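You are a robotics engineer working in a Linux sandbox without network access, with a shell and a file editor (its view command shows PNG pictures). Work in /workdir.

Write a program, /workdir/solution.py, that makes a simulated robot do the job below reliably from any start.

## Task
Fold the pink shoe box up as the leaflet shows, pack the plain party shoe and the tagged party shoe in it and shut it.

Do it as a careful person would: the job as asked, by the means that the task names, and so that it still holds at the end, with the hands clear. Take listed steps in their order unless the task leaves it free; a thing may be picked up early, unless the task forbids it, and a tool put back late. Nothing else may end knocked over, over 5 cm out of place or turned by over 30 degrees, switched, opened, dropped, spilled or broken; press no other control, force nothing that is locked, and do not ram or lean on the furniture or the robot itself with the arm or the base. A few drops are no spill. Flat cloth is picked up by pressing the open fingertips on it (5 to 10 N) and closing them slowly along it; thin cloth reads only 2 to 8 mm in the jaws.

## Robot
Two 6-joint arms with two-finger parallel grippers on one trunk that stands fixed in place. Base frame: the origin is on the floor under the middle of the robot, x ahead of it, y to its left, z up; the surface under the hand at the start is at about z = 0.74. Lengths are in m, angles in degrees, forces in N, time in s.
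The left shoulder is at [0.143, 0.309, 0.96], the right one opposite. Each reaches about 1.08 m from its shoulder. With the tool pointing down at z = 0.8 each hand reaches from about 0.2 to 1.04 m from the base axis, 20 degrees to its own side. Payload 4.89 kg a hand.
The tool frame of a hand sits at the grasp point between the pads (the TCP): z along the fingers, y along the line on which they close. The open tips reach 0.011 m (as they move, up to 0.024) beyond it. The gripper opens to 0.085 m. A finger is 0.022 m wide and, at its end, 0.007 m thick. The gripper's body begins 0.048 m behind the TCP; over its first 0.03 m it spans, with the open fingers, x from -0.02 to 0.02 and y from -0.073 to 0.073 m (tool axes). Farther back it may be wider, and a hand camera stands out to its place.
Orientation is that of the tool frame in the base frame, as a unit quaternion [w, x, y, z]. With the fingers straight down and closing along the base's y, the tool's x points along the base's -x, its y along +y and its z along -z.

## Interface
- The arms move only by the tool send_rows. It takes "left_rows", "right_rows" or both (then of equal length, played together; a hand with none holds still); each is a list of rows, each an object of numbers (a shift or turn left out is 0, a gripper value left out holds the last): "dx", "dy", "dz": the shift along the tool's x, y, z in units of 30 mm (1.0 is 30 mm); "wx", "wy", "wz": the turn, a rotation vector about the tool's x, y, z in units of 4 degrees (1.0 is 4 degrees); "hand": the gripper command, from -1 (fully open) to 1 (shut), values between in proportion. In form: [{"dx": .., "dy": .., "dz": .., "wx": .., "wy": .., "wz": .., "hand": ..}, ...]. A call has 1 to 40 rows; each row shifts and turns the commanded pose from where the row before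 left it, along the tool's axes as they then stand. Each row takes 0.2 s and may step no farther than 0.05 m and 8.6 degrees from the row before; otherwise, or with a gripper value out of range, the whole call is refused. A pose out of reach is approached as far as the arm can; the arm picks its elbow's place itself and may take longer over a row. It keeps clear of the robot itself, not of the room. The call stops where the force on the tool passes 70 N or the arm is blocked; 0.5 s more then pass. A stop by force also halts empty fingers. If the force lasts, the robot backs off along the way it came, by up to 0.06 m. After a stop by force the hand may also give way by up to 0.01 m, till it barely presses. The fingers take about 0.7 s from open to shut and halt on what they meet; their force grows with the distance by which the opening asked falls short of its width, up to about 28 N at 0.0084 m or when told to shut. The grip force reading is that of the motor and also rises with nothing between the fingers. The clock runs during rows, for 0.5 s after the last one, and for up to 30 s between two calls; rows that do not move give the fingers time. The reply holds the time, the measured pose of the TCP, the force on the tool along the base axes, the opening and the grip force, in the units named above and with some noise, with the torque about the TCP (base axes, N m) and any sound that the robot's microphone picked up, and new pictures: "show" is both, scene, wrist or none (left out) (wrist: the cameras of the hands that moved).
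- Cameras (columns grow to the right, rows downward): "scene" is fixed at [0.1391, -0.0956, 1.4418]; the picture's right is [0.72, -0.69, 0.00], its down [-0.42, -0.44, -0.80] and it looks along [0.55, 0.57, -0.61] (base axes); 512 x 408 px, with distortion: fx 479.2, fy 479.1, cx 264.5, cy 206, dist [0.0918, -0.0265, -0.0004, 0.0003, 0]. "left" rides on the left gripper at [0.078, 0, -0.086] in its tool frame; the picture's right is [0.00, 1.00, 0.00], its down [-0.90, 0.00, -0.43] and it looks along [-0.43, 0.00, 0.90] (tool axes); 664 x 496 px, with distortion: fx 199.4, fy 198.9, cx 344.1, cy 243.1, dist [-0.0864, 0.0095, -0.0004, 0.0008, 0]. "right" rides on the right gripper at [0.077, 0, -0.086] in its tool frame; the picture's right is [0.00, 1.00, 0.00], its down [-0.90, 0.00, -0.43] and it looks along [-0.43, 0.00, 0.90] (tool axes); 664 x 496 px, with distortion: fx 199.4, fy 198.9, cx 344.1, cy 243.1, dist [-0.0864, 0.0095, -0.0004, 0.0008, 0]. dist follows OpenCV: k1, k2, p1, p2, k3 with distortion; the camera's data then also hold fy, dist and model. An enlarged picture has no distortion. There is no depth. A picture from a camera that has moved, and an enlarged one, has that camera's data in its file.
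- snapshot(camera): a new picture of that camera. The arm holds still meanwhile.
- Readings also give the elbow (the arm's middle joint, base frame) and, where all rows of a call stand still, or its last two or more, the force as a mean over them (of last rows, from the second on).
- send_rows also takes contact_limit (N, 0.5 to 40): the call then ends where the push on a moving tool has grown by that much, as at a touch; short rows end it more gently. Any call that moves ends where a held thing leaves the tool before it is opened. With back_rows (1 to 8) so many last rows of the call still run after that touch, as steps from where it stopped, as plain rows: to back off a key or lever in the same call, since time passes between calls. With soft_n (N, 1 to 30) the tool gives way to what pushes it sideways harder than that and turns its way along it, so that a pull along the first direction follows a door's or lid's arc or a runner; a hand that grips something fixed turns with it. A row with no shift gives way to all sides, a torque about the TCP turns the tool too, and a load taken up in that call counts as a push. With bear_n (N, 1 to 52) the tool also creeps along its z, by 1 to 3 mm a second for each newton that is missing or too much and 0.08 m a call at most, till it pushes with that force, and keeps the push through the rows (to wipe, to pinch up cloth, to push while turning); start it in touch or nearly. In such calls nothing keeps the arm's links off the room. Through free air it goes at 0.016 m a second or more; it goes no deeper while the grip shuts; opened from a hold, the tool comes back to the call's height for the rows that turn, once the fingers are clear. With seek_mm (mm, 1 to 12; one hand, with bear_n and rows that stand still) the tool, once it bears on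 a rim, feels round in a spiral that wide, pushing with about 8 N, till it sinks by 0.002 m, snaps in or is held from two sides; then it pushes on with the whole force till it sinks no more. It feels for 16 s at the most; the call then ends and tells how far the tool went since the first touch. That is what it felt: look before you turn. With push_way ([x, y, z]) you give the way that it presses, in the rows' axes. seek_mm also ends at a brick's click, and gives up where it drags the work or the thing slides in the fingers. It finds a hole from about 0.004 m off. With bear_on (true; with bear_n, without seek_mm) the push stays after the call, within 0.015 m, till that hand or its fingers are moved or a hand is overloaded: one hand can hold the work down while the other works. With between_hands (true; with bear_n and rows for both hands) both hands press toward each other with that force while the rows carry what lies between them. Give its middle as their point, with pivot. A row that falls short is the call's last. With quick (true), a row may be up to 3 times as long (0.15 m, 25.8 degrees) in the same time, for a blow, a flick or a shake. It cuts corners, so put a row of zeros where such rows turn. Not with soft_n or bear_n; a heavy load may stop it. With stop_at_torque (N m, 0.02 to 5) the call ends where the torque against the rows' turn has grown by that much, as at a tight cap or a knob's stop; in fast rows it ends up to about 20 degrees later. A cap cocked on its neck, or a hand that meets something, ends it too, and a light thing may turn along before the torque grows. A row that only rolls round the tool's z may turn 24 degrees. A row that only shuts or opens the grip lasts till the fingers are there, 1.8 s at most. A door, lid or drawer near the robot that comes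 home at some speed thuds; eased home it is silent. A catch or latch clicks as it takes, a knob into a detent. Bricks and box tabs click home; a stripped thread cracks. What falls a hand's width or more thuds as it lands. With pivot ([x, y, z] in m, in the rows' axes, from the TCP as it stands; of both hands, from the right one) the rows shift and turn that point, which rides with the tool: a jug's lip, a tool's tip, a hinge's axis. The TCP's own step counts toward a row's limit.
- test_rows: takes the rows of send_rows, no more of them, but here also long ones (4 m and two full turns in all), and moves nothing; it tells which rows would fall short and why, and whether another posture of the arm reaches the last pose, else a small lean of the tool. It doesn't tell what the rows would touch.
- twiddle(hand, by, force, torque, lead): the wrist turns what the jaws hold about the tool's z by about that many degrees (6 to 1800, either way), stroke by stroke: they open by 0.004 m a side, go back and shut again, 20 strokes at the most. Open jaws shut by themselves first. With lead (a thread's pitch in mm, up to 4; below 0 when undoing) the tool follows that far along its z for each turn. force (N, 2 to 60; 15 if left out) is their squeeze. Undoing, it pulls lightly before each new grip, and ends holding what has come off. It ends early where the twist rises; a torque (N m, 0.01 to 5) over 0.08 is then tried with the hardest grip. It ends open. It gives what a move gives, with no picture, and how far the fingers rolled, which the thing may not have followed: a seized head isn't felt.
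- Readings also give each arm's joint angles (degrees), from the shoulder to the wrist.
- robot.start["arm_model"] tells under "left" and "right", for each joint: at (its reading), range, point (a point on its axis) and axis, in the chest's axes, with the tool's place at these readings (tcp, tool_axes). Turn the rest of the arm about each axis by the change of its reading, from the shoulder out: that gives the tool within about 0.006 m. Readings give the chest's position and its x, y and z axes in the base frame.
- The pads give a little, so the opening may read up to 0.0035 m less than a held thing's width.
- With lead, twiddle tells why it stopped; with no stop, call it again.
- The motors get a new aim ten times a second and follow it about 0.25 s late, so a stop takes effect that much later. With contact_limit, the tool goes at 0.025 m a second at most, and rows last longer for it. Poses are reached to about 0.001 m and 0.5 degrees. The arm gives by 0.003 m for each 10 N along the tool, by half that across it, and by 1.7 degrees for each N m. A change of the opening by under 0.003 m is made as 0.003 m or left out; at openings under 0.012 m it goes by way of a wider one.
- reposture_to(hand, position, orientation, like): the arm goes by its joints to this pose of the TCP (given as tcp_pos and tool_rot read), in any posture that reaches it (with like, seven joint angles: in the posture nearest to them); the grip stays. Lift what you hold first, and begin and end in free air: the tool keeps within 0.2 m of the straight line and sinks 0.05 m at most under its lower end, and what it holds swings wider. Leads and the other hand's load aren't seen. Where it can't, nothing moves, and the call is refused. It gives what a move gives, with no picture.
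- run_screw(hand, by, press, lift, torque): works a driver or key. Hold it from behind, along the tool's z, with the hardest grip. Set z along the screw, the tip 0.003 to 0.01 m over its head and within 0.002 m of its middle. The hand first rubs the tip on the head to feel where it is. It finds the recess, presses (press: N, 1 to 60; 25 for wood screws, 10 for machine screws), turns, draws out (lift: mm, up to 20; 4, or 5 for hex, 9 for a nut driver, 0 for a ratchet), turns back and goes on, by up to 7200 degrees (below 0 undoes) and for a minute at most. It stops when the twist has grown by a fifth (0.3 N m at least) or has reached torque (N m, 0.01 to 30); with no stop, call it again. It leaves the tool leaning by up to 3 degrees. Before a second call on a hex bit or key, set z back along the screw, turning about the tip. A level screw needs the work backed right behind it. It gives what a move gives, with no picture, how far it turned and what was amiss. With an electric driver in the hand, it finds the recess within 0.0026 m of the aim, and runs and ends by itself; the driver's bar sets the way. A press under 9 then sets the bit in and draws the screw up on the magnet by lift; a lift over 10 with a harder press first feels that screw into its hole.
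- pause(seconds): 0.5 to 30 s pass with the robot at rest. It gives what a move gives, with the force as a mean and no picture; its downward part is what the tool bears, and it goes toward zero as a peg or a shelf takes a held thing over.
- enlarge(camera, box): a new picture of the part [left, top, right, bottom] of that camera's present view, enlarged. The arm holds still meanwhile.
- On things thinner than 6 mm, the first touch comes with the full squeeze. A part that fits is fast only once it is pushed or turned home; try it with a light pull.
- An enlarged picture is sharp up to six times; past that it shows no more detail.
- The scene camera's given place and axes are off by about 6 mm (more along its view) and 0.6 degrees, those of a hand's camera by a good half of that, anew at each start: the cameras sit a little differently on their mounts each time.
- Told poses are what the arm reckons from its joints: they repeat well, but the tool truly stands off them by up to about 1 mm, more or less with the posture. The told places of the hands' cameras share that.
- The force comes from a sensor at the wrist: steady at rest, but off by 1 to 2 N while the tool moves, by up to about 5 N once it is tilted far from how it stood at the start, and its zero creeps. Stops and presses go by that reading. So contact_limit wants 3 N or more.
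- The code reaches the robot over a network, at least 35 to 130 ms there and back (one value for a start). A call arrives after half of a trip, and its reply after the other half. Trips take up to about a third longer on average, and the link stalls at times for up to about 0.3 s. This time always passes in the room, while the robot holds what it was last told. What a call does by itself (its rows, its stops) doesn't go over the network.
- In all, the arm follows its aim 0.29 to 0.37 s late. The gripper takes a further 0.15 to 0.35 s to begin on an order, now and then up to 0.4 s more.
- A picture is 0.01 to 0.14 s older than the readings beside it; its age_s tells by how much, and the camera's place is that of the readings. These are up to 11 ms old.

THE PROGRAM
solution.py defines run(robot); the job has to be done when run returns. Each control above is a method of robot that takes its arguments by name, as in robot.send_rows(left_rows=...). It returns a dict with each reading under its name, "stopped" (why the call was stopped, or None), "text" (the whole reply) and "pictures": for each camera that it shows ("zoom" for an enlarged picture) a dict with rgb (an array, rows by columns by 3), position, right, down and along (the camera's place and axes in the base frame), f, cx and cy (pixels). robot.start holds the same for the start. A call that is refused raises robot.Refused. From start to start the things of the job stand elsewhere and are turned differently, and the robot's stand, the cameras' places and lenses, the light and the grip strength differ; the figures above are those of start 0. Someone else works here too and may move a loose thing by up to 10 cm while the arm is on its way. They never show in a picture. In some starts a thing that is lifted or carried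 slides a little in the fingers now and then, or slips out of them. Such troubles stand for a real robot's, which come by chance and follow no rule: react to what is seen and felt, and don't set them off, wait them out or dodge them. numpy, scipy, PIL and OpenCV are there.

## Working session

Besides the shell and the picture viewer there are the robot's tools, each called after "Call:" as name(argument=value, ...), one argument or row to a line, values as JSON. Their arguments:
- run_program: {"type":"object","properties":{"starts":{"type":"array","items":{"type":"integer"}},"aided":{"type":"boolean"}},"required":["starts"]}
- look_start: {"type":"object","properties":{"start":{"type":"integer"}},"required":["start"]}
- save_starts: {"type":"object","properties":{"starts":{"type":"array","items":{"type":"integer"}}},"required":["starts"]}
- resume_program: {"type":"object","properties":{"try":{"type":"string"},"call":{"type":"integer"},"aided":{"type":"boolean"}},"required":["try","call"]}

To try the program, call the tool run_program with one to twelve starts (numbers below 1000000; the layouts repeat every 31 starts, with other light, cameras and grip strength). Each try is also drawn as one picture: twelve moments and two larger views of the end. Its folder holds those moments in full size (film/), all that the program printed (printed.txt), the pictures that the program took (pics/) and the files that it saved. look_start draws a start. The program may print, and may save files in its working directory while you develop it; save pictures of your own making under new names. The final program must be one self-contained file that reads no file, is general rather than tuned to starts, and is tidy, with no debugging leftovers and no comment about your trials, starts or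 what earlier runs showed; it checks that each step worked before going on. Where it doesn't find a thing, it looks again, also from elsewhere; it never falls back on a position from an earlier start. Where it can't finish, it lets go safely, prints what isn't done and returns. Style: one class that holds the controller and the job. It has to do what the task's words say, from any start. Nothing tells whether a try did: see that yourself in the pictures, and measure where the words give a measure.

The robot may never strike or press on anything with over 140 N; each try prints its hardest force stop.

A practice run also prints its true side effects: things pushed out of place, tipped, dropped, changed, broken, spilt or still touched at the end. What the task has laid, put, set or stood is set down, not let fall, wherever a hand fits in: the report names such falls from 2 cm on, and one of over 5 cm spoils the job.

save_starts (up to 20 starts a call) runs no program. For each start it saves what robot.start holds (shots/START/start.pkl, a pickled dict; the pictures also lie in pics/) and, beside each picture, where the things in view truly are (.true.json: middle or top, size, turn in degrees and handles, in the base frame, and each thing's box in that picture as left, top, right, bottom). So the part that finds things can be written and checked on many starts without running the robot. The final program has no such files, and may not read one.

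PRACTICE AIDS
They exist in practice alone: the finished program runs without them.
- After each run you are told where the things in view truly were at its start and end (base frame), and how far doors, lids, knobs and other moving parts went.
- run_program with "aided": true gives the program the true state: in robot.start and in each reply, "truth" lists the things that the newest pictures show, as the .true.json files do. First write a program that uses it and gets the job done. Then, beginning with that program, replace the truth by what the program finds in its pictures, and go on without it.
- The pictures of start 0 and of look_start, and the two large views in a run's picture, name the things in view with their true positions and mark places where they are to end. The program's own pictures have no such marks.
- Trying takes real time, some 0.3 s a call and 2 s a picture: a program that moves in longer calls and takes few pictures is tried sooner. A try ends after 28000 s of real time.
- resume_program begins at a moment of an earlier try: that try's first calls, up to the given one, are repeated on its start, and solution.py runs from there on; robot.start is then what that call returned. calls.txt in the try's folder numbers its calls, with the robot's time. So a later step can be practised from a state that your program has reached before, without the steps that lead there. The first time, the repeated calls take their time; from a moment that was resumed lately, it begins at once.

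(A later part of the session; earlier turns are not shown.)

Call:
run_program(
  starts=[437,438,439,440,441,442,443,489,493,495,496,516],
)

```text
start 437: the program ran to its end; ended at 822 s after 368 calls; force stops 1, the hardest at 70 N; side effects: none; picture: runs/129_start437/film.png
truly, at the start (base frame, m): pink shoe box middle [0.614, 0.001, 0.741], turned -161.0 degrees; plain party shoe middle [0.885, 0.152, 0.76], turned -36.0 degrees; pink shoe box inside top [0.616, -0.003, 0.743], turned -161.0 degrees; tagged party shoe middle [0.628, -0.35, 0.76], turned -16.0 degrees; pink shoe box tuck flap middle [0.709, -0.278, 0.741], turned to -0.0 degrees (shut 90.0, open 0.0); leaflet middle [0.942, -0.327, 0.873], turned -135.0 degrees; pink shoe box left front ear middle [0.711, 0.139, 0.741], turned to -0.0 degrees (shut 90.0, open 0.0); pink shoe box lid middle [0.679, -0.188, 0.741], turned to -0.0 degrees (shut 90.0, open 0.0); pink shoe box front wall middle [0.582, 0.096, 0.741], turned to 0.0 degrees (shut 90.0, open 0.0); pink shoe box right lid wing middle [0.565, -0.229, 0.741], turned to 0.0 degrees (shut 90.0, open 0.0); pink shoe box left lid wing middle [0.794, -0.151, 0.741], turned to 0.0 degrees (shut 90.0, open 0.0); pink shoe box left outer wall middle [0.747, 0.046, 0.741], turned to 0.0 degrees (shut 90.0, open 0.0); pink shoe box left wall top middle [0.78, 0.057, 0.741], turned to 0.0 degrees (shut 90.0, open 0.0); pink shoe box left inner wall middle [0.813, 0.068, 0.741], turned to 0.0 degrees (shut 90.0, open 0.0); pink shoe box back wall middle [0.647, -0.094, 0.741], turned to -0.0 degrees (shut 90.0, open 0.0); steel shank middle [0.486, -0.524, 0.779], turned 135.0 degrees
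truly, at the end (base frame, m): pink shoe box right wall top middle [0.562, -0.121, 0.805], turned to 89.2 degrees (shut 90.0, open 0.0); pink shoe box left wall top middle [0.648, 0.072, 0.805], turned to 86.4 degrees (shut 90.0, open 0.0); pink shoe box right lid wing middle [0.564, -0.113, 0.779], turned to 88.3 degrees (shut 90.0, open 0.0); pink shoe box left lid wing middle [0.644, 0.065, 0.779], turned to 87.9 degrees (shut 90.0, open 0.0); pink shoe box right outer wall middle [0.561, -0.124, 0.773], turned to 89.6 degrees (shut 90.0, open 0.0); pink shoe box right inner wall middle [0.564, -0.117, 0.774], turned to 90.8 degrees (shut 90.0, open 0.0); pink shoe box left outer wall middle [0.649, 0.075, 0.773], turned to 89.6 degrees (shut 90.0, open 0.0); pink shoe box left inner wall middle [0.646, 0.069, 0.774], turned to 94.0 degrees (shut 90.0, open 0.0); pink shoe box lid middle [0.605, -0.025, 0.803], turned to 90.1 degrees (shut 90.0, open 0.0); pink shoe box tuck flap middle [0.544, 0.002, 0.773], turned to 89.5 degrees (shut 90.0, open 0.0); pink shoe box front wall middle [0.542, 0.004, 0.773], turned to 89.1 degrees (shut 90.0, open 0.0); pink shoe box back wall middle [0.667, -0.052, 0.773], turned to 91.2 degrees (shut 90.0, open 0.0); steel shank middle [0.486, -0.524, 0.779], turned 135.0 degrees
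truly, parts that move: pink shoe box tuck flap turns from 90 (shut) to 0 (open) degrees: -0 at the start, -1.3 to 127.9 on the way, 89.5 at the end; pink shoe box left front ear turns from 90 (shut) to 0 (open) degrees: -0 at the start, -57.5 to 159.5 on the way, 89.6 at the end; pink shoe box lid turns from 90 (shut) to 0 (open) degrees: -0 at the start, -4.4 to 90.1 on the way, 90.1 at the end; pink shoe box front wall turns from 90 (shut) to 0 (open) degrees: 0 at the start, 0 to 154.6 on the way, 89.1 at the end; pink shoe box right lid wing turns from 90 (shut) to 0 (open) degrees: 0 at the start, 0 to 95.1 on the way, 88.3 at the end; pink shoe box left lid wing turns from 90 (shut) to 0 (open) degrees: 0 at the start, -0.2 to 94.5 on the way, 87.9 at the end; pink shoe box left outer wall turns from 90 (shut) to 0 (open) degrees: 0 at the start, -0.1 to 90.5 on the way, 89.6 at the end; pink shoe box left wall top turns from 90 (shut) to 0 (open) degrees: 0 at the start, -0.8 to 91 on the way, 86.4 at the end
excess [np.int64(0), np.int64(0)] -6420.3027
The box is folded, packed and shut.

start 438: the program ran to its end; ended at 737 s after 327 calls; force stops 0; side effects: none; picture: runs/129_start438/film.png
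truly, at the start (base frame, m): pink shoe box middle [0.564, -0.064, 0.741], turned -122.0 degrees; plain party shoe middle [0.923, -0.012, 0.76], turned -38.0 degrees; pink shoe box inside top [0.567, -0.066, 0.743], turned -122.0 degrees; tagged party shoe middle [0.44, -0.314, 0.76], turned -24.0 degrees; pink shoe box left inner wall middle [0.673, 0.115, 0.741], turned to 0.0 degrees (shut 90.0, open 0.0); pink shoe box left front ear middle [0.55, 0.104, 0.741], turned to -0.0 degrees (shut 90.0, open 0.0); pink shoe box left wall top middle [0.655, 0.086, 0.741], turned to 0.0 degrees (shut 90.0, open 0.0); pink shoe box left outer wall middle [0.637, 0.056, 0.741], turned to 0.0 degrees (shut 90.0, open 0.0); pink shoe box right back ear middle [0.577, -0.231, 0.741], turned to 0.0 degrees (shut 90.0, open 0.0); pink shoe box right lid wing middle [0.672, -0.272, 0.741], turned to 0.0 degrees (shut 90.0, open 0.0); pink shoe box right inner wall middle [0.454, -0.242, 0.741], turned to 0.0 degrees (shut 90.0, open 0.0); pink shoe box right wall top middle [0.472, -0.213, 0.741], turned to 0.0 degrees (shut 90.0, open 0.0); pink shoe box right outer wall middle [0.491, -0.183, 0.741], turned to 0.0 degrees (shut 90.0, open 0.0); pink shoe box left back ear middle [0.72, 0.001, 0.741], turned to 0.0 degrees (shut 90.0, open 0.0); steel shank middle [0.451, -0.56, 0.779], turned 135.0 degrees; pink shoe box front wall middle [0.478, -0.011, 0.741], turned to 0.0 degrees (shut 90.0, open 0.0)
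truly, at the end (base frame, m): pink shoe box right wall top middle [0.566, -0.123, 0.805], turned to 84.5 degrees (shut 90.0, open 0.0); pink shoe box left wall top middle [0.649, 0.07, 0.805], turned to 85.1 degrees (shut 90.0, open 0.0); pink shoe box right lid wing middle [0.568, -0.116, 0.779], turned to 88.9 degrees (shut 90.0, open 0.0); pink shoe box left lid wing middle [0.646, 0.064, 0.779], turned to 88.0 degrees (shut 90.0, open 0.0); pink shoe box right outer wall middle [0.565, -0.126, 0.773], turned to 89.6 degrees (shut 90.0, open 0.0); pink shoe box right inner wall middle [0.567, -0.12, 0.774], turned to 95.0 degrees (shut 90.0, open 0.0); pink shoe box left outer wall middle [0.651, 0.073, 0.773], turned to 89.6 degrees (shut 90.0, open 0.0); pink shoe box left inner wall middle [0.648, 0.067, 0.774], turned to 95.2 degrees (shut 90.0, open 0.0); pink shoe box lid middle [0.608, -0.027, 0.803], turned to 90.3 degrees (shut 90.0, open 0.0); pink shoe box tuck flap middle [0.547, 0.0, 0.773], turned to 89.3 degrees (shut 90.0, open 0.0); pink shoe box front wall middle [0.544, 0.001, 0.773], turned to 89.2 degrees (shut 90.0, open 0.0); pink shoe box back wall middle [0.67, -0.054, 0.773], turned to 91.1 degrees (shut 90.0, open 0.0); leaflet middle [0.898, -0.354, 0.873], turned -135.0 degrees
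truly, parts that move: pink shoe box left inner wall turns from 90 (shut) to 0 (open) degrees: 0 at the start, 0 to 132.4 on the way, 95.2 at the end; pink shoe box left front ear turns from 90 (shut) to 0 (open) degrees: -0 at the start, -55.2 to 159.5 on the way, 89.6 at the end; pink shoe box left wall top turns from 90 (shut) to 0 (open) degrees: 0 at the start, -0.7 to 89.5 on the way, 85.1 at the end; pink shoe box left outer wall turns from 90 (shut) to 0 (open) degrees: 0 at the start, 0 to 90.5 on the way, 89.6 at the end; pink shoe box right back ear turns from 90 (shut) to 0 (open) degrees: 0 at the start, -61.1 to 153.3 on the way, 89.6 at the end; pink shoe box right lid wing turns from 90 (shut) to 0 (open) degrees: 0 at the start, 0 to 95 on the way, 88.9 at the end; pink shoe box right inner wall turns from 90 (shut) to 0 (open) degrees: 0 at the start, 0 to 123.6 on the way, 95 at the end; pink shoe box right wall top turns from 90 (shut) to 0 (open) degrees: 0 at the start, 0 to 88.5 on the way, 84.5 at the end
excess [np.int64(0), np.int64(0)] -5986.002
The box is folded, packed and shut.

start 439: the program ran to its end; ended at 756 s after 326 calls; force stops 0; side effects: none; picture: runs/129_start439/film.png
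truly, at the start (base frame, m): pink shoe box middle [0.692, 0.069, 0.741], turned -155.0 degrees; plain party shoe middle [1.02, 0.09, 0.76], turned -50.0 degrees; pink shoe box inside top [0.694, 0.065, 0.743], turned -155.0 degrees; tagged party shoe middle [0.638, -0.264, 0.76], turned -38.0 degrees; pink shoe box right lid wing middle [0.667, -0.164, 0.741], turned to 0.0 degrees (shut 90.0, open 0.0); steel shank middle [0.557, -0.454, 0.779], turned 135.0 degrees; pink shoe box front wall middle [0.65, 0.16, 0.741], turned to 0.0 degrees (shut 90.0, open 0.0); pink shoe box tuck flap middle [0.816, -0.198, 0.741], turned to -0.0 degrees (shut 90.0, open 0.0); leather sole middle [0.473, -0.481, 0.782], turned 135.0 degrees; pink shoe box lid middle [0.776, -0.112, 0.741], turned to -0.0 degrees (shut 90.0, open 0.0); pink shoe box right back ear middle [0.61, -0.078, 0.741], turned to 0.0 degrees (shut 90.0, open 0.0); sole rest middle [0.491, -0.463, 0.77], turned 135.0 degrees; pink shoe box right front ear middle [0.527, 0.102, 0.741], turned to -0.0 degrees (shut 90.0, open 0.0); pink shoe box left front ear middle [0.773, 0.216, 0.741], turned to -0.0 degrees (shut 90.0, open 0.0); leaflet middle [0.978, -0.294, 0.873], turned -135.0 degrees; pink shoe box back wall middle [0.734, -0.022, 0.741], turned to -0.0 degrees (shut 90.0, open 0.0)
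truly, at the end (base frame, m): pink shoe box middle [0.609, -0.026, 0.741], turned -112.0 degrees; pink shoe box right wall top middle [0.569, -0.123, 0.805], turned to 83.9 degrees (shut 90.0, open 0.0); pink shoe box left wall top middle [0.649, 0.072, 0.805], turned to 86.8 degrees (shut 90.0, open 0.0); pink shoe box right lid wing middle [0.571, -0.115, 0.779], turned to 88.7 degrees (shut 90.0, open 0.0); pink shoe box left lid wing middle [0.645, 0.065, 0.779], turned to 87.9 degrees (shut 90.0, open 0.0); pink shoe box right outer wall middle [0.568, -0.126, 0.773], turned to 89.6 degrees (shut 90.0, open 0.0); pink shoe box right inner wall middle [0.57, -0.12, 0.774], turned to 95.7 degrees (shut 90.0, open 0.0); pink shoe box left outer wall middle [0.65, 0.075, 0.773], turned to 89.6 degrees (shut 90.0, open 0.0); pink shoe box left inner wall middle [0.648, 0.069, 0.774], turned to 93.6 degrees (shut 90.0, open 0.0); pink shoe box right front ear middle [0.534, -0.108, 0.772], turned to 89.6 degrees (shut 90.0, open 0.0); pink shoe box lid middle [0.609, -0.026, 0.803], turned to 90.3 degrees (shut 90.0, open 0.0); pink shoe box tuck flap middle [0.548, 0.0, 0.773], turned to 89.3 degrees (shut 90.0, open 0.0); pink shoe box front wall middle [0.545, 0.001, 0.773], turned to 89.3 degrees (shut 90.0, open 0.0); pink shoe box back wall middle [0.672, -0.052, 0.773], turned to 91.1 degrees (shut 90.0, open 0.0); steel shank middle [0.557, -0.454, 0.779], turned 135.0 degrees; leather sole middle [0.473, -0.481, 0.782], turned 135.0 degrees
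truly, parts that move: pink shoe box right lid wing turns from 90 (shut) to 0 (open) degrees: 0 at the start, -0.6 to 94.7 on the way, 88.7 at the end; pink shoe box front wall turns from 90 (shut) to 0 (open) degrees: 0 at the start, 0 to 152.7 on the way, 89.3 at the end; pink shoe box tuck flap turns from 90 (shut) to 0 (open) degrees: -0 at the start, -1.3 to 117.2 on the way, 89.3 at the end; pink shoe box lid turns from 90 (shut) to 0 (open) degrees: -0 at the start, -6.9 to 90.3 on the way, 90.3 at the end; pink shoe box right back ear turns from 90 (shut) to 0 (open) degrees: 0 at the start, -67.2 to 159.2 on the way, 89.6 at the end; pink shoe box right front ear turns from 90 (shut) to 0 (open) degrees: -0 at the start, -51.1 to 154.9 on the way, 89.6 at the end; pink shoe box left front ear turns from 90 (shut) to 0 (open) degrees: -0 at the start, -51.1 to 159 on the way, 89.6 at the end; pink shoe box back wall turns from 90 (shut) to 0 (open) degrees: -0 at the start, -0.3 to 158.7 on the way, 91.1 at the end
excess [np.int64(0), np.int64(0)] -6517.8984
The box is folded, packed and shut.

start 440: the program ran to its end; ended at 723 s after 318 calls; force stops 0; side effects: none; picture: runs/129_start440/film.png
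truly, at the start (base frame, m): pink shoe box middle [0.691, 0.047, 0.741], turned -148.0 degrees; plain party shoe middle [0.957, 0.215, 0.76], turned -67.0 degrees; pink shoe box inside top [0.694, 0.044, 0.743], turned -148.0 degrees; tagged party shoe middle [0.635, -0.254, 0.76], turned -26.0 degrees; pink shoe box right lid wing middle [0.695, -0.188, 0.741], turned to 0.0 degrees (shut 90.0, open 0.0); steel shank middle [0.557, -0.454, 0.779], turned 135.0 degrees; pink shoe box right back ear middle [0.628, -0.109, 0.741], turned to 0.0 degrees (shut 90.0, open 0.0); pink shoe box tuck flap middle [0.847, -0.203, 0.741], turned to -0.0 degrees (shut 90.0, open 0.0); pink shoe box lid middle [0.797, -0.122, 0.741], turned to -0.0 degrees (shut 90.0, open 0.0); pink shoe box left front ear middle [0.755, 0.203, 0.741], turned to -0.0 degrees (shut 90.0, open 0.0); leather sole middle [0.473, -0.481, 0.782], turned 135.0 degrees; sole rest middle [0.491, -0.463, 0.77], turned 135.0 degrees; pink shoe box back wall middle [0.744, -0.039, 0.741], turned to -0.0 degrees (shut 90.0, open 0.0); pink shoe box right inner wall middle [0.514, -0.063, 0.741], turned to 0.0 degrees (shut 90.0, open 0.0); pink shoe box front wall middle [0.639, 0.132, 0.741], turned to 0.0 degrees (shut 90.0, open 0.0); pink shoe box right wall top middle [0.543, -0.045, 0.741], turned to 0.0 degrees (shut 90.0, open 0.0)
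truly, at the end (base frame, m): pink shoe box right wall top middle [0.565, -0.128, 0.805], turned to 86.7 degrees (shut 90.0, open 0.0); pink shoe box left wall top middle [0.646, 0.066, 0.805], turned to 87.2 degrees (shut 90.0, open 0.0); pink shoe box right lid wing middle [0.566, -0.121, 0.78], turned to 88.3 degrees (shut 90.0, open 0.0); pink shoe box left lid wing middle [0.642, 0.059, 0.78], turned to 87.9 degrees (shut 90.0, open 0.0); pink shoe box right outer wall middle [0.563, -0.131, 0.773], turned to 89.6 degrees (shut 90.0, open 0.0); pink shoe box right inner wall middle [0.566, -0.125, 0.774], turned to 93.3 degrees (shut 90.0, open 0.0); pink shoe box left outer wall middle [0.647, 0.069, 0.773], turned to 89.6 degrees (shut 90.0, open 0.0); pink shoe box left inner wall middle [0.645, 0.063, 0.774], turned to 93.2 degrees (shut 90.0, open 0.0); pink shoe box lid middle [0.606, -0.031, 0.803], turned to 89.7 degrees (shut 90.0, open 0.0); pink shoe box tuck flap middle [0.544, -0.006, 0.774], turned to 89.9 degrees (shut 90.0, open 0.0); pink shoe box front wall middle [0.541, -0.004, 0.773], turned to 89.2 degrees (shut 90.0, open 0.0); pink shoe box back wall middle [0.668, -0.058, 0.773], turned to 91.2 degrees (shut 90.0, open 0.0); steel shank middle [0.557, -0.454, 0.779], turned 135.0 degrees; leather sole middle [0.473, -0.481, 0.782], turned 135.0 degrees; sole rest middle [0.491, -0.463, 0.77], turned 135.0 degrees
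truly, parts that move: pink shoe box right lid wing turns from 90 (shut) to 0 (open) degrees: 0 at the start, -0.2 to 94.2 on the way, 88.3 at the end; pink shoe box right back ear turns from 90 (shut) to 0 (open) degrees: 0 at the start, -62.8 to 159.6 on the way, 89.6 at the end; pink shoe box tuck flap turns from 90 (shut) to 0 (open) degrees: -0 at the start, -1.4 to 116.4 on the way, 89.9 at the end; pink shoe box lid turns from 90 (shut) to 0 (open) degrees: -0 at the start, -4.4 to 89.7 on the way, 89.7 at the end; pink shoe box left front ear turns from 90 (shut) to 0 (open) degrees: -0 at the start, -46 to 159.1 on the way, 89.6 at the end; pink shoe box back wall turns from 90 (shut) to 0 (open) degrees: -0 at the start, -0.2 to 157.3 on the way, 91.2 at the end; pink shoe box right inner wall turns from 90 (shut) to 0 (open) degrees: 0 at the start, 0 to 125 on the way, 93.3 at the end; pink shoe box front wall turns from 90 (shut) to 0 (open) degrees: 0 at the start, 0 to 151.3 on the way, 89.2 at the end
excess [np.int64(0), np.int64(0)] -7874.0
The box is folded, packed and shut.

start 441: the program ran to its end; ended at 799 s after 341 calls; force stops 0; side effects: none; picture: runs/129_start441/film.png
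truly, at the start (base frame, m): pink shoe box middle [0.69, -0.004, 0.741], turned -144.0 degrees; plain party shoe middle [0.996, 0.019, 0.76], turned -55.0 degrees; pink shoe box inside top [0.692, -0.007, 0.743], turned -144.0 degrees; tagged party shoe middle [0.686, -0.337, 0.76], turned -78.0 degrees; pink shoe box front wall middle [0.631, 0.077, 0.741], turned to 0.0 degrees (shut 90.0, open 0.0); pink shoe box left front ear middle [0.741, 0.157, 0.741], turned to -0.0 degrees (shut 90.0, open 0.0); pink shoe box left outer wall middle [0.803, 0.079, 0.741], turned to 0.0 degrees (shut 90.0, open 0.0); pink shoe box right front ear middle [0.522, -0.004, 0.741], turned to -0.0 degrees (shut 90.0, open 0.0); pink shoe box left wall top middle [0.831, 0.1, 0.741], turned to 0.0 degrees (shut 90.0, open 0.0); pink shoe box left inner wall middle [0.859, 0.12, 0.741], turned to 0.0 degrees (shut 90.0, open 0.0); pink shoe box right outer wall middle [0.577, -0.086, 0.741], turned to 0.0 degrees (shut 90.0, open 0.0); pink shoe box right inner wall middle [0.521, -0.127, 0.741], turned to 0.0 degrees (shut 90.0, open 0.0); pink shoe box right wall top middle [0.549, -0.107, 0.741], turned to 0.0 degrees (shut 90.0, open 0.0); pink shoe box back wall middle [0.75, -0.085, 0.741], turned to -0.0 degrees (shut 90.0, open 0.0); pink shoe box right back ear middle [0.639, -0.164, 0.741], turned to 0.0 degrees (shut 90.0, open 0.0); pink shoe box left back ear middle [0.858, -0.003, 0.741], turned to 0.0 degrees (shut 90.0, open 0.0)
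truly, at the end (base frame, m): pink shoe box right wall top middle [0.58, -0.137, 0.805], turned to 89.0 degrees (shut 90.0, open 0.0); pink shoe box left wall top middle [0.659, 0.058, 0.805], turned to 87.0 degrees (shut 90.0, open 0.0); pink shoe box right lid wing middle [0.582, -0.129, 0.779], turned to 88.4 degrees (shut 90.0, open 0.0); pink shoe box left lid wing middle [0.655, 0.052, 0.779], turned to 87.9 degrees (shut 90.0, open 0.0); pink shoe box right outer wall middle [0.579, -0.14, 0.773], turned to 89.6 degrees (shut 90.0, open 0.0); pink shoe box left outer wall middle [0.66, 0.061, 0.773], turned to 89.6 degrees (shut 90.0, open 0.0); pink shoe box right inner wall middle [0.581, -0.133, 0.774], turned to 91.0 degrees (shut 90.0, open 0.0); pink shoe box left inner wall middle [0.658, 0.055, 0.774], turned to 93.4 degrees (shut 90.0, open 0.0); pink shoe box lid middle [0.62, -0.039, 0.803], turned to 90.2 degrees (shut 90.0, open 0.0); pink shoe box tuck flap middle [0.558, -0.014, 0.773], turned to 89.5 degrees (shut 90.0, open 0.0); pink shoe box front wall middle [0.555, -0.013, 0.773], turned to 89.1 degrees (shut 90.0, open 0.0); pink shoe box back wall middle [0.683, -0.065, 0.773], turned to 91.2 degrees (shut 90.0, open 0.0); steel shank middle [0.557, -0.524, 0.779], turned 135.0 degrees; leather sole middle [0.473, -0.552, 0.782], turned 135.0 degrees; sole rest middle [0.491, -0.534, 0.77], turned 135.0 degrees
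truly, parts that move: pink shoe box front wall turns from 90 (shut) to 0 (open) degrees: 0 at the start, 0 to 152.9 on the way, 89.1 at the end; pink shoe box left front ear turns from 90 (shut) to 0 (open) degrees: -0 at the start, -51.9 to 162.2 on the way, 89.6 at the end; pink shoe box left outer wall turns from 90 (shut) to 0 (open) degrees: 0 at the start, -0.1 to 90.5 on the way, 89.6 at the end; pink shoe box right front ear turns from 90 (shut) to 0 (open) degrees: -0 at the start, -51.9 to 156.6 on the way, 89.6 at the end; pink shoe box left wall top turns from 90 (shut) to 0 (open) degrees: 0 at the start, -0.8 to 91.8 on the way, 87 at the end; pink shoe box left inner wall turns from 90 (shut) to 0 (open) degrees: 0 at the start, 0 to 134.2 on the way, 93.4 at the end; pink shoe box right outer wall turns from 90 (shut) to 0 (open) degrees: 0 at the start, -0.1 to 90.5 on the way, 89.6 at the end; pink shoe box right inner wall turns from 90 (shut) to 0 (open) degrees: 0 at the start, 0 to 123.7 on the way, 91 at the end
excess [np.int64(0), np.int64(0)] -6836.699
The box is folded, packed and shut.

start 442: the program ran to its end; ended at 737 s after 315 calls; force stops 0; side effects: none; picture: runs/129_start442/film.png
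truly, at the start (base frame, m): pink shoe box middle [0.699, -0.057, 0.741], turned -118.0 degrees; plain party shoe middle [0.975, 0.04, 0.76], turned -65.0 degrees; pink shoe box inside top [0.703, -0.059, 0.743], turned -118.0 degrees; tagged party shoe middle [0.603, -0.38, 0.76], turned -39.0 degrees; pink shoe box right inner wall middle [0.6, -0.241, 0.741], turned to 0.0 degrees (shut 90.0, open 0.0); steel shank middle [0.557, -0.595, 0.779], turned 135.0 degrees; pink shoe box right wall top middle [0.616, -0.211, 0.741], turned to 0.0 degrees (shut 90.0, open 0.0); leather sole middle [0.474, -0.622, 0.782], turned 135.0 degrees; pink shoe box right back ear middle [0.722, -0.224, 0.741], turned to 0.0 degrees (shut 90.0, open 0.0); sole rest middle [0.491, -0.605, 0.77], turned 135.0 degrees; pink shoe box right outer wall middle [0.633, -0.18, 0.741], turned to 0.0 degrees (shut 90.0, open 0.0); pink shoe box left front ear middle [0.676, 0.11, 0.741], turned to -0.0 degrees (shut 90.0, open 0.0); pink shoe box front wall middle [0.611, -0.01, 0.741], turned to 0.0 degrees (shut 90.0, open 0.0); pink shoe box right lid wing middle [0.819, -0.259, 0.741], turned to 0.0 degrees (shut 90.0, open 0.0); pink shoe box right front ear middle [0.547, -0.13, 0.741], turned to -0.0 degrees (shut 90.0, open 0.0); pink shoe box left outer wall middle [0.766, 0.066, 0.741], turned to 0.0 degrees (shut 90.0, open 0.0)
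truly, at the end (base frame, m): pink shoe box right wall top middle [0.62, -0.171, 0.805], turned to 86.0 degrees (shut 90.0, open 0.0); pink shoe box left wall top middle [0.697, 0.024, 0.805], turned to 86.4 degrees (shut 90.0, open 0.0); pink shoe box right lid wing middle [0.621, -0.164, 0.78], turned to 88.4 degrees (shut 90.0, open 0.0); pink shoe box left lid wing middle [0.694, 0.018, 0.78], turned to 87.9 degrees (shut 90.0, open 0.0); pink shoe box right outer wall middle [0.619, -0.174, 0.773], turned to 89.6 degrees (shut 90.0, open 0.0); pink shoe box right inner wall middle [0.621, -0.168, 0.774], turned to 93.9 degrees (shut 90.0, open 0.0); pink shoe box left outer wall middle [0.699, 0.027, 0.773], turned to 89.6 degrees (shut 90.0, open 0.0); pink shoe box left inner wall middle [0.696, 0.021, 0.774], turned to 94.0 degrees (shut 90.0, open 0.0); pink shoe box lid middle [0.659, -0.074, 0.803], turned to 89.7 degrees (shut 90.0, open 0.0); pink shoe box tuck flap middle [0.597, -0.049, 0.774], turned to 89.9 degrees (shut 90.0, open 0.0); pink shoe box front wall middle [0.594, -0.048, 0.773], turned to 89.1 degrees (shut 90.0, open 0.0); pink shoe box back wall middle [0.722, -0.099, 0.773], turned to 91.2 degrees (shut 90.0, open 0.0)
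truly, parts that move: pink shoe box right inner wall turns from 90 (shut) to 0 (open) degrees: 0 at the start, 0 to 128 on the way, 93.9 at the end; pink shoe box right wall top turns from 90 (shut) to 0 (open) degrees: 0 at the start, 0 to 90.3 on the way, 86 at the end; pink shoe box right back ear turns from 90 (shut) to 0 (open) degrees: 0 at the start, -63.5 to 154.7 on the way, 89.6 at the end; pink shoe box right outer wall turns from 90 (shut) to 0 (open) degrees: 0 at the start, -0.1 to 90.5 on the way, 89.6 at the end; pink shoe box left front ear turns from 90 (shut) to 0 (open) degrees: -0 at the start, -47.2 to 157.9 on the way, 89.6 at the end; pink shoe box front wall turns from 90 (shut) to 0 (open) degrees: 0 at the start, 0 to 151.6 on the way, 89.1 at the end; pink shoe box right lid wing turns from 90 (shut) to 0 (open) degrees: 0 at the start, -0.4 to 95 on the way, 88.4 at the end; pink shoe box right front ear turns from 90 (shut) to 0 (open) degrees: -0 at the start, -47.2 to 156.5 on the way, 89.6 at the end
excess [np.int64(0), np.int64(0)] -6685.3984
The box is folded, packed and shut.

start 443: the program ran to its end; ended at 776 s after 361 calls; force stops 0; side effects: none; picture: runs/129_start443/film.png
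truly, at the start (base frame, m): pink shoe box middle [0.675, -0.139, 0.742], turned -149.0 degrees; plain party shoe middle [0.974, -0.115, 0.76], turned -48.0 degrees; pink shoe box inside top [0.677, -0.143, 0.743], turned -149.0 degrees; tagged party shoe middle [0.6, -0.448, 0.76], turned -38.0 degrees; pink shoe box front wall middle [0.623, -0.054, 0.742], turned to 0.0 degrees (shut 90.0, open 0.0); pink shoe box left front ear middle [0.74, 0.016, 0.742], turned to -0.0 degrees (shut 90.0, open 0.0); pink shoe box right lid wing middle [0.676, -0.374, 0.742], turned to 0.0 degrees (shut 90.0, open 0.0); pink shoe box right front ear middle [0.507, -0.125, 0.742], turned to 0.0 degrees (shut 90.0, open 0.0); pink shoe box left outer wall middle [0.794, -0.067, 0.742], turned to -0.0 degrees (shut 90.0, open 0.0); pink shoe box right back ear middle [0.61, -0.295, 0.742], turned to 0.0 degrees (shut 90.0, open 0.0); pink shoe box left wall top middle [0.824, -0.049, 0.742], turned to -0.0 degrees (shut 90.0, open 0.0); pink shoe box tuck flap middle [0.827, -0.392, 0.741], turned to 0.0 degrees (shut 90.0, open 0.0); pink shoe box lid middle [0.778, -0.31, 0.742], turned to -0.0 degrees (shut 90.0, open 0.0); pink shoe box left inner wall middle [0.854, -0.031, 0.742], turned to 0.0 degrees (shut 90.0, open 0.0); steel shank middle [0.557, -0.666, 0.779], turned 135.0 degrees; pink shoe box right outer wall middle [0.555, -0.212, 0.742], turned to 0.0 degrees (shut 90.0, open 0.0)
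truly, at the end (base frame, m): pink shoe box middle [0.687, -0.113, 0.741], turned -112.0 degrees; pink shoe box right wall top middle [0.648, -0.211, 0.805], turned to 85.3 degrees (shut 90.0, open 0.0); pink shoe box left wall top middle [0.726, -0.015, 0.805], turned to 86.2 degrees (shut 90.0, open 0.0); pink shoe box right lid wing middle [0.65, -0.203, 0.779], turned to 88.7 degrees (shut 90.0, open 0.0); pink shoe box left lid wing middle [0.723, -0.022, 0.779], turned to 87.9 degrees (shut 90.0, open 0.0); pink shoe box right outer wall middle [0.647, -0.214, 0.773], turned to 89.6 degrees (shut 90.0, open 0.0); pink shoe box right inner wall middle [0.649, -0.207, 0.774], turned to 94.4 degrees (shut 90.0, open 0.0); pink shoe box left outer wall middle [0.728, -0.012, 0.773], turned to 89.6 degrees (shut 90.0, open 0.0); pink shoe box left inner wall middle [0.725, -0.018, 0.774], turned to 94.2 degrees (shut 90.0, open 0.0); pink shoe box lid middle [0.687, -0.113, 0.803], turned to 90.4 degrees (shut 90.0, open 0.0); pink shoe box front wall middle [0.623, -0.087, 0.773], turned to 89.2 degrees (shut 90.0, open 0.0); pink shoe box tuck flap middle [0.626, -0.088, 0.772], turned to 89.2 degrees (shut 90.0, open 0.0); pink shoe box back wall middle [0.751, -0.138, 0.773], turned to 91.2 degrees (shut 90.0, open 0.0)
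truly, parts that move: pink shoe box front wall turns from 90 (shut) to 0 (open) degrees: 0 at the start, 0 to 151.2 on the way, 89.2 at the end; pink shoe box left front ear turns from 90 (shut) to 0 (open) degrees: -0 at the start, -45.7 to 161 on the way, 89.6 at the end; pink shoe box right lid wing turns from 90 (shut) to 0 (open) degrees: 0 at the start, 0 to 95 on the way, 88.7 at the end; pink shoe box right front ear turns from 90 (shut) to 0 (open) degrees: 0 at the start, -45.7 to 158.1 on the way, 89.6 at the end; pink shoe box left outer wall turns from 90 (shut) to 0 (open) degrees: -0 at the start, -0.1 to 90.6 on the way, 89.6 at the end; pink shoe box right back ear turns from 90 (shut) to 0 (open) degrees: 0 at the start, -58.6 to 152.7 on the way, 89.6 at the end; pink shoe box left wall top turns from 90 (shut) to 0 (open) degrees: -0 at the start, -0.7 to 91 on the way, 86.2 at the end; pink shoe box tuck flap turns from 90 (shut) to 0 (open) degrees: 0 at the start, -1 to 116.1 on the way, 89.2 at the end
excess [np.int64(0), np.int64(0)] -6233.801
The box is folded, packed and shut.

start 489: the program ran to its end; ended at 631 s after 296 calls; force stops 1, the hardest at 70 N; side effects: none; picture: runs/129_start489/film.png
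truly, at the start (base frame, m): pink shoe box middle [0.374, 0.472, 0.741], turned -79.0 degrees; plain party shoe middle [0.635, 0.69, 0.76], turned -22.0 degrees; pink shoe box inside top [0.378, 0.473, 0.743], turned -79.0 degrees; tagged party shoe middle [0.616, 0.164, 0.76], turned -41.0 degrees; leather sole middle [0.625, -0.105, 0.782], turned -180.0 degrees; steel shank middle [0.665, -0.026, 0.779], turned -180.0 degrees; pink shoe box back wall middle [0.472, 0.492, 0.741], turned to -0.0 degrees (shut 90.0, open 0.0); sole rest middle [0.625, -0.08, 0.77], turned -180.0 degrees; unsoled court shoe middle [0.625, -0.229, 0.83], turned -180.0 degrees; pink shoe box right back ear middle [0.498, 0.359, 0.741], turned to 0.0 degrees (shut 90.0, open 0.0); pink shoe box lid middle [0.569, 0.512, 0.741], turned to -0.0 degrees (shut 90.0, open 0.0); pink shoe box right outer wall middle [0.401, 0.335, 0.741], turned to 0.0 degrees (shut 90.0, open 0.0); pink shoe box left back ear middle [0.444, 0.625, 0.741], turned to 0.0 degrees (shut 90.0, open 0.0); pink shoe box front wall middle [0.275, 0.453, 0.741], turned to 0.0 degrees (shut 90.0, open 0.0); pink shoe box left outer wall middle [0.346, 0.61, 0.741], turned to 0.0 degrees (shut 90.0, open 0.0); pink shoe box right wall top middle [0.408, 0.301, 0.741], turned to 0.0 degrees (shut 90.0, open 0.0)
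truly, at the end (base frame, m): pink shoe box middle [0.473, 0.269, 0.741], turned -95.0 degrees; plain party shoe middle [0.635, 0.69, 0.76], turned -22.0 degrees; pink shoe box inside top [0.477, 0.269, 0.743], turned -95.0 degrees; tagged party shoe middle [0.616, 0.164, 0.76], turned -41.0 degrees; pink shoe box right lid wing middle [0.535, 0.143, 0.874], turned to 0.9 degrees (shut 90.0, open 0.0); pink shoe box tuck flap middle [0.547, 0.263, 0.967], turned to 1.0 degrees (shut 90.0, open 0.0); pink shoe box left lid wing middle [0.556, 0.383, 0.874], turned to 0.9 degrees (shut 90.0, open 0.0); pink shoe box right wall top middle [0.464, 0.164, 0.805], turned to 88.6 degrees (shut 90.0, open 0.0); pink shoe box lid middle [0.545, 0.263, 0.872], turned to -0.1 degrees (shut 90.0, open 0.0); pink shoe box left front ear middle [0.412, 0.411, 0.772], turned to -7.4 degrees (shut 90.0, open 0.0); pink shoe box right outer wall middle [0.464, 0.161, 0.773], turned to 89.6 degrees (shut 90.0, open 0.0); pink shoe box right inner wall middle [0.465, 0.168, 0.774], turned to 90.8 degrees (shut 90.0, open 0.0); pink shoe box left back ear middle [0.521, 0.367, 0.773], turned to 95.4 degrees (shut 90.0, open 0.0); pink shoe box left wall top middle [0.489, 0.443, 0.742], turned to -0.6 degrees (shut 90.0, open 0.0); pink shoe box left outer wall middle [0.486, 0.409, 0.742], turned to 0.1 degrees (shut 90.0, open 0.0); pink shoe box left inner wall middle [0.492, 0.477, 0.742], turned to 0.5 degrees (shut 90.0, open 0.0)
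truly, parts that move: pink shoe box back wall turns from 90 (shut) to 0 (open) degrees: -0 at the start, -0.2 to 155.9 on the way, 88.6 at the end; pink shoe box right back ear turns from 90 (shut) to 0 (open) degrees: 0 at the start, -57.4 to 155.8 on the way, 89.6 at the end; pink shoe box lid turns from 90 (shut) to 0 (open) degrees: -0 at the start, -1 to 9.6 on the way, -0.1 at the end; pink shoe box right outer wall turns from 90 (shut) to 0 (open) degrees: 0 at the start, -0.1 to 90.5 on the way, 89.6 at the end; pink shoe box left back ear turns from 90 (shut) to 0 (open) degrees: 0 at the start, -57.4 to 159.9 on the way, 95.4 at the end; pink shoe box front wall turns from 90 (shut) to 0 (open) degrees: 0 at the start, 0 to 146.2 on the way, 89.7 at the end; pink shoe box left outer wall turns from 90 (shut) to 0 (open) degrees: 0 at the start, 0 to 5.2 on the way, 0.1 at the end; pink shoe box right wall top turns from 90 (shut) to 0 (open) degrees: 0 at the start, 0 to 90.1 on the way, 88.6 at the end
Stopped: the left front ear does not stay in. Not done: the left wall, packing the shoes, shutting the lid.

start 493: the program ran to its end; ended at 795 s after 342 calls; force stops 0; side effects: none; picture: runs/129_start493/film.png
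truly, at the start (base frame, m): pink shoe box middle [0.398, 0.392, 0.741], turned -93.0 degrees; plain party shoe middle [0.572, 0.662, 0.76], turned 1.0 degrees; pink shoe box inside top [0.402, 0.392, 0.743], turned -93.0 degrees; tagged party shoe middle [0.589, 0.097, 0.76], turned 9.0 degrees; pink shoe box left outer wall middle [0.406, 0.532, 0.741], turned to 0.0 degrees (shut 90.0, open 0.0); pink shoe box left back ear middle [0.505, 0.522, 0.741], turned to 0.0 degrees (shut 90.0, open 0.0); pink shoe box left wall top middle [0.408, 0.567, 0.741], turned to 0.0 degrees (shut 90.0, open 0.0); pink shoe box back wall middle [0.499, 0.386, 0.741], turned to -0.0 degrees (shut 90.0, open 0.0); pink shoe box left inner wall middle [0.41, 0.601, 0.741], turned to 0.0 degrees (shut 90.0, open 0.0); pink shoe box left front ear middle [0.307, 0.534, 0.741], turned to -0.0 degrees (shut 90.0, open 0.0); pink shoe box front wall middle [0.298, 0.398, 0.741], turned to 0.0 degrees (shut 90.0, open 0.0); pink shoe box left lid wing middle [0.606, 0.501, 0.741], turned to 0.0 degrees (shut 90.0, open 0.0); pink shoe box lid middle [0.597, 0.38, 0.741], turned to -0.0 degrees (shut 90.0, open 0.0); pink shoe box right inner wall middle [0.386, 0.183, 0.741], turned to 0.0 degrees (shut 90.0, open 0.0); pink shoe box right wall top middle [0.388, 0.217, 0.741], turned to 0.0 degrees (shut 90.0, open 0.0); pink shoe box right back ear middle [0.489, 0.25, 0.741], turned to 0.0 degrees (shut 90.0, open 0.0)
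truly, at the end (base frame, m): pink shoe box right wall top middle [0.557, 0.05, 0.805], turned to 86.4 degrees (shut 90.0, open 0.0); pink shoe box left wall top middle [0.674, 0.225, 0.805], turned to 86.3 degrees (shut 90.0, open 0.0); pink shoe box right lid wing middle [0.561, 0.057, 0.779], turned to 88.7 degrees (shut 90.0, open 0.0); pink shoe box left lid wing middle [0.669, 0.22, 0.779], turned to 87.9 degrees (shut 90.0, open 0.0); pink shoe box right outer wall middle [0.555, 0.048, 0.773], turned to 89.6 degrees (shut 90.0, open 0.0); pink shoe box right inner wall middle [0.559, 0.053, 0.774], turned to 93.3 degrees (shut 90.0, open 0.0); pink shoe box left outer wall middle [0.676, 0.228, 0.773], turned to 89.6 degrees (shut 90.0, open 0.0); pink shoe box left inner wall middle [0.672, 0.222, 0.774], turned to 94.1 degrees (shut 90.0, open 0.0); leaflet middle [0.837, 0.415, 0.873], turned -89.0 degrees; pink shoe box lid middle [0.616, 0.138, 0.803], turned to 90.2 degrees (shut 90.0, open 0.0); leather sole middle [0.625, -0.155, 0.782], turned 180.0 degrees; steel shank middle [0.665, -0.077, 0.779], turned 180.0 degrees; pink shoe box tuck flap middle [0.56, 0.175, 0.773], turned to 89.5 degrees (shut 90.0, open 0.0); pink shoe box front wall middle [0.558, 0.176, 0.773], turned to 89.2 degrees (shut 90.0, open 0.0); pink shoe box back wall middle [0.672, 0.1, 0.773], turned to 91.2 degrees (shut 90.0, open 0.0); sole rest middle [0.625, -0.13, 0.77], turned -180.0 degrees
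truly, parts that move: pink shoe box left outer wall turns from 90 (shut) to 0 (open) degrees: 0 at the start, -0.1 to 90.6 on the way, 89.6 at the end; pink shoe box left back ear turns from 90 (shut) to 0 (open) degrees: 0 at the start, -62.8 to 157.5 on the way, 89.6 at the end; pink shoe box left wall top turns from 90 (shut) to 0 (open) degrees: 0 at the start, -0.7 to 91 on the way, 86.3 at the end; pink shoe box back wall turns from 90 (shut) to 0 (open) degrees: -0 at the start, -0.1 to 157.4 on the way, 91.2 at the end; pink shoe box left inner wall turns from 90 (shut) to 0 (open) degrees: 0 at the start, 0 to 131.7 on the way, 94.1 at the end; pink shoe box left front ear turns from 90 (shut) to 0 (open) degrees: -0 at the start, -18.6 to 158 on the way, 89.6 at the end; pink shoe box front wall turns from 90 (shut) to 0 (open) degrees: 0 at the start, 0 to 146 on the way, 89.2 at the end; pink shoe box left lid wing turns from 90 (shut) to 0 (open) degrees: 0 at the start, -0.2 to 94.1 on the way, 87.9 at the end
excess [np.int64(0), np.int64(403)] -3972.2988
The box is folded, packed and shut.

start 495: the program ran to its end; ended at 803 s after 361 calls; force stops 0; side effects: tagged party shoe was let fall 5 cm into its place; picture: runs/129_start495/film.png
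truly, at the start (base frame, m): pink shoe box middle [0.356, 0.372, 0.741], turned -72.0 degrees; plain party shoe middle [0.579, 0.602, 0.76], turned -15.0 degrees; pink shoe box inside top [0.359, 0.373, 0.743], turned -72.0 degrees; tagged party shoe middle [0.536, 0.091, 0.76], turned 16.0 degrees; pink shoe box left back ear middle [0.407, 0.532, 0.741], turned to 0.0 degrees (shut 90.0, open 0.0); pink shoe box left lid wing middle [0.508, 0.55, 0.741], turned to 0.0 degrees (shut 90.0, open 0.0); pink shoe box left outer wall middle [0.311, 0.504, 0.741], turned to 0.0 degrees (shut 90.0, open 0.0); pink shoe box left wall top middle [0.3, 0.537, 0.741], turned to 0.0 degrees (shut 90.0, open 0.0); pink shoe box left inner wall middle [0.289, 0.57, 0.741], turned to 0.0 degrees (shut 90.0, open 0.0); pink shoe box back wall middle [0.451, 0.403, 0.741], turned to -0.0 degrees (shut 90.0, open 0.0); pink shoe box lid middle [0.545, 0.435, 0.741], turned to 0.0 degrees (shut 90.0, open 0.0); steel shank middle [0.665, -0.076, 0.779], turned -180.0 degrees; pink shoe box left front ear middle [0.218, 0.469, 0.741], turned to -0.0 degrees (shut 90.0, open 0.0); leather sole middle [0.625, -0.155, 0.782], turned -180.0 degrees; pink shoe box tuck flap middle [0.635, 0.465, 0.741], turned to -0.0 degrees (shut 90.0, open 0.0); sole rest middle [0.625, -0.13, 0.77], turned -180.0 degrees
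truly, at the end (base frame, m): pink shoe box right wall top middle [0.56, 0.051, 0.805], turned to 86.6 degrees (shut 90.0, open 0.0); pink shoe box left wall top middle [0.677, 0.226, 0.805], turned to 88.6 degrees (shut 90.0, open 0.0); pink shoe box right lid wing middle [0.563, 0.058, 0.78], turned to 88.4 degrees (shut 90.0, open 0.0); pink shoe box left lid wing middle [0.672, 0.221, 0.78], turned to 87.9 degrees (shut 90.0, open 0.0); pink shoe box right outer wall middle [0.558, 0.049, 0.773], turned to 89.6 degrees (shut 90.0, open 0.0); pink shoe box right inner wall middle [0.562, 0.054, 0.774], turned to 93.4 degrees (shut 90.0, open 0.0); pink shoe box left outer wall middle [0.679, 0.229, 0.773], turned to 89.6 degrees (shut 90.0, open 0.0); pink shoe box left inner wall middle [0.675, 0.223, 0.774], turned to 91.8 degrees (shut 90.0, open 0.0); leaflet middle [0.833, 0.402, 0.873], turned -84.0 degrees; pink shoe box lid middle [0.619, 0.139, 0.804], turned to 89.6 degrees (shut 90.0, open 0.0); leather sole middle [0.625, -0.155, 0.782], turned -180.0 degrees; steel shank middle [0.665, -0.076, 0.779], turned -180.0 degrees; pink shoe box tuck flap middle [0.563, 0.176, 0.774], turned to 90.1 degrees (shut 90.0, open 0.0); pink shoe box front wall middle [0.561, 0.177, 0.773], turned to 89.1 degrees (shut 90.0, open 0.0); sole rest middle [0.625, -0.13, 0.77], turned -180.0 degrees; unsoled court shoe middle [0.625, -0.279, 0.83], turned -180.0 degrees
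truly, parts that move: pink shoe box left back ear turns from 90 (shut) to 0 (open) degrees: 0 at the start, -56 to 158.7 on the way, 89.6 at the end; pink shoe box left lid wing turns from 90 (shut) to 0 (open) degrees: 0 at the start, -0.4 to 94.5 on the way, 87.9 at the end; pink shoe box left outer wall turns from 90 (shut) to 0 (open) degrees: 0 at the start, -0.1 to 90.6 on the way, 89.6 at the end; pink shoe box left wall top turns from 90 (shut) to 0 (open) degrees: 0 at the start, -0.8 to 93.5 on the way, 88.6 at the end; pink shoe box left inner wall turns from 90 (shut) to 0 (open) degrees: 0 at the start, 0 to 133.3 on the way, 91.8 at the end; pink shoe box back wall turns from 90 (shut) to 0 (open) degrees: -0 at the start, -0.3 to 155.4 on the way, 91.2 at the end; pink shoe box lid turns from 90 (shut) to 0 (open) degrees: 0 at the start, -1.2 to 89.6 on the way, 89.6 at the end; pink shoe box left front ear turns from 90 (shut) to 0 (open) degrees: -0 at the start, -48.2 to 158.6 on the way, 89.6 at the end
excess [np.int64(0), np.int64(323)] -3822.6992
The box is folded, packed and shut.

start 496: the program ran to its end; ended at 750 s after 329 calls; force stops 0; side effects: none; picture: runs/129_start496/film.png
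truly, at the start (base frame, m): pink shoe box middle [0.549, 0.478, 0.741], turned -88.0 degrees; plain party shoe middle [0.742, 0.73, 0.76], turned 25.0 degrees; pink shoe box inside top [0.553, 0.478, 0.743], turned -88.0 degrees; tagged party shoe middle [0.647, 0.184, 0.76], turned 17.0 degrees; pink shoe box front wall middle [0.448, 0.474, 0.741], turned to 0.0 degrees (shut 90.0, open 0.0); pink shoe box right front ear middle [0.455, 0.338, 0.741], turned to -0.0 degrees (shut 90.0, open 0.0); pink shoe box left front ear middle [0.444, 0.61, 0.741], turned to -0.0 degrees (shut 90.0, open 0.0); pink shoe box right outer wall middle [0.554, 0.338, 0.741], turned to 0.0 degrees (shut 90.0, open 0.0); pink shoe box left outer wall middle [0.543, 0.618, 0.741], turned to 0.0 degrees (shut 90.0, open 0.0); pink shoe box right wall top middle [0.555, 0.303, 0.741], turned to 0.0 degrees (shut 90.0, open 0.0); pink shoe box right inner wall middle [0.557, 0.269, 0.741], turned to 0.0 degrees (shut 90.0, open 0.0); pink shoe box left wall top middle [0.542, 0.652, 0.741], turned to 0.0 degrees (shut 90.0, open 0.0); pink shoe box back wall middle [0.649, 0.482, 0.741], turned to -0.0 degrees (shut 90.0, open 0.0); pink shoe box left inner wall middle [0.541, 0.687, 0.741], turned to 0.0 degrees (shut 90.0, open 0.0); pink shoe box right back ear middle [0.653, 0.346, 0.741], turned to 0.0 degrees (shut 90.0, open 0.0); pink shoe box left back ear middle [0.643, 0.617, 0.741], turned to 0.0 degrees (shut 90.0, open 0.0)
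truly, at the end (base frame, m): pink shoe box right wall top middle [0.611, 0.141, 0.805], turned to 87.8 degrees (shut 90.0, open 0.0); pink shoe box left wall top middle [0.7, 0.332, 0.805], turned to 85.6 degrees (shut 90.0, open 0.0); pink shoe box right lid wing middle [0.614, 0.148, 0.779], turned to 88.2 degrees (shut 90.0, open 0.0); pink shoe box right outer wall middle [0.61, 0.138, 0.773], turned to 89.6 degrees (shut 90.0, open 0.0); pink shoe box left lid wing middle [0.696, 0.325, 0.779], turned to 87.9 degrees (shut 90.0, open 0.0); pink shoe box right inner wall middle [0.613, 0.144, 0.774], turned to 92.4 degrees (shut 90.0, open 0.0); pink shoe box left outer wall middle [0.702, 0.335, 0.773], turned to 89.6 degrees (shut 90.0, open 0.0); pink shoe box left inner wall middle [0.699, 0.329, 0.774], turned to 94.8 degrees (shut 90.0, open 0.0); pink shoe box lid middle [0.656, 0.236, 0.803], turned to 90.2 degrees (shut 90.0, open 0.0); pink shoe box tuck flap middle [0.596, 0.264, 0.773], turned to 89.4 degrees (shut 90.0, open 0.0); pink shoe box front wall middle [0.593, 0.266, 0.773], turned to 89.2 degrees (shut 90.0, open 0.0); pink shoe box back wall middle [0.718, 0.207, 0.773], turned to 91.1 degrees (shut 90.0, open 0.0); leather sole middle [0.775, -0.055, 0.782], turned 180.0 degrees; steel shank middle [0.815, 0.023, 0.779], turned 180.0 degrees; sole rest middle [0.775, -0.03, 0.77], turned -180.0 degrees; leaflet middle [0.987, 0.513, 0.873], turned -87.0 degrees
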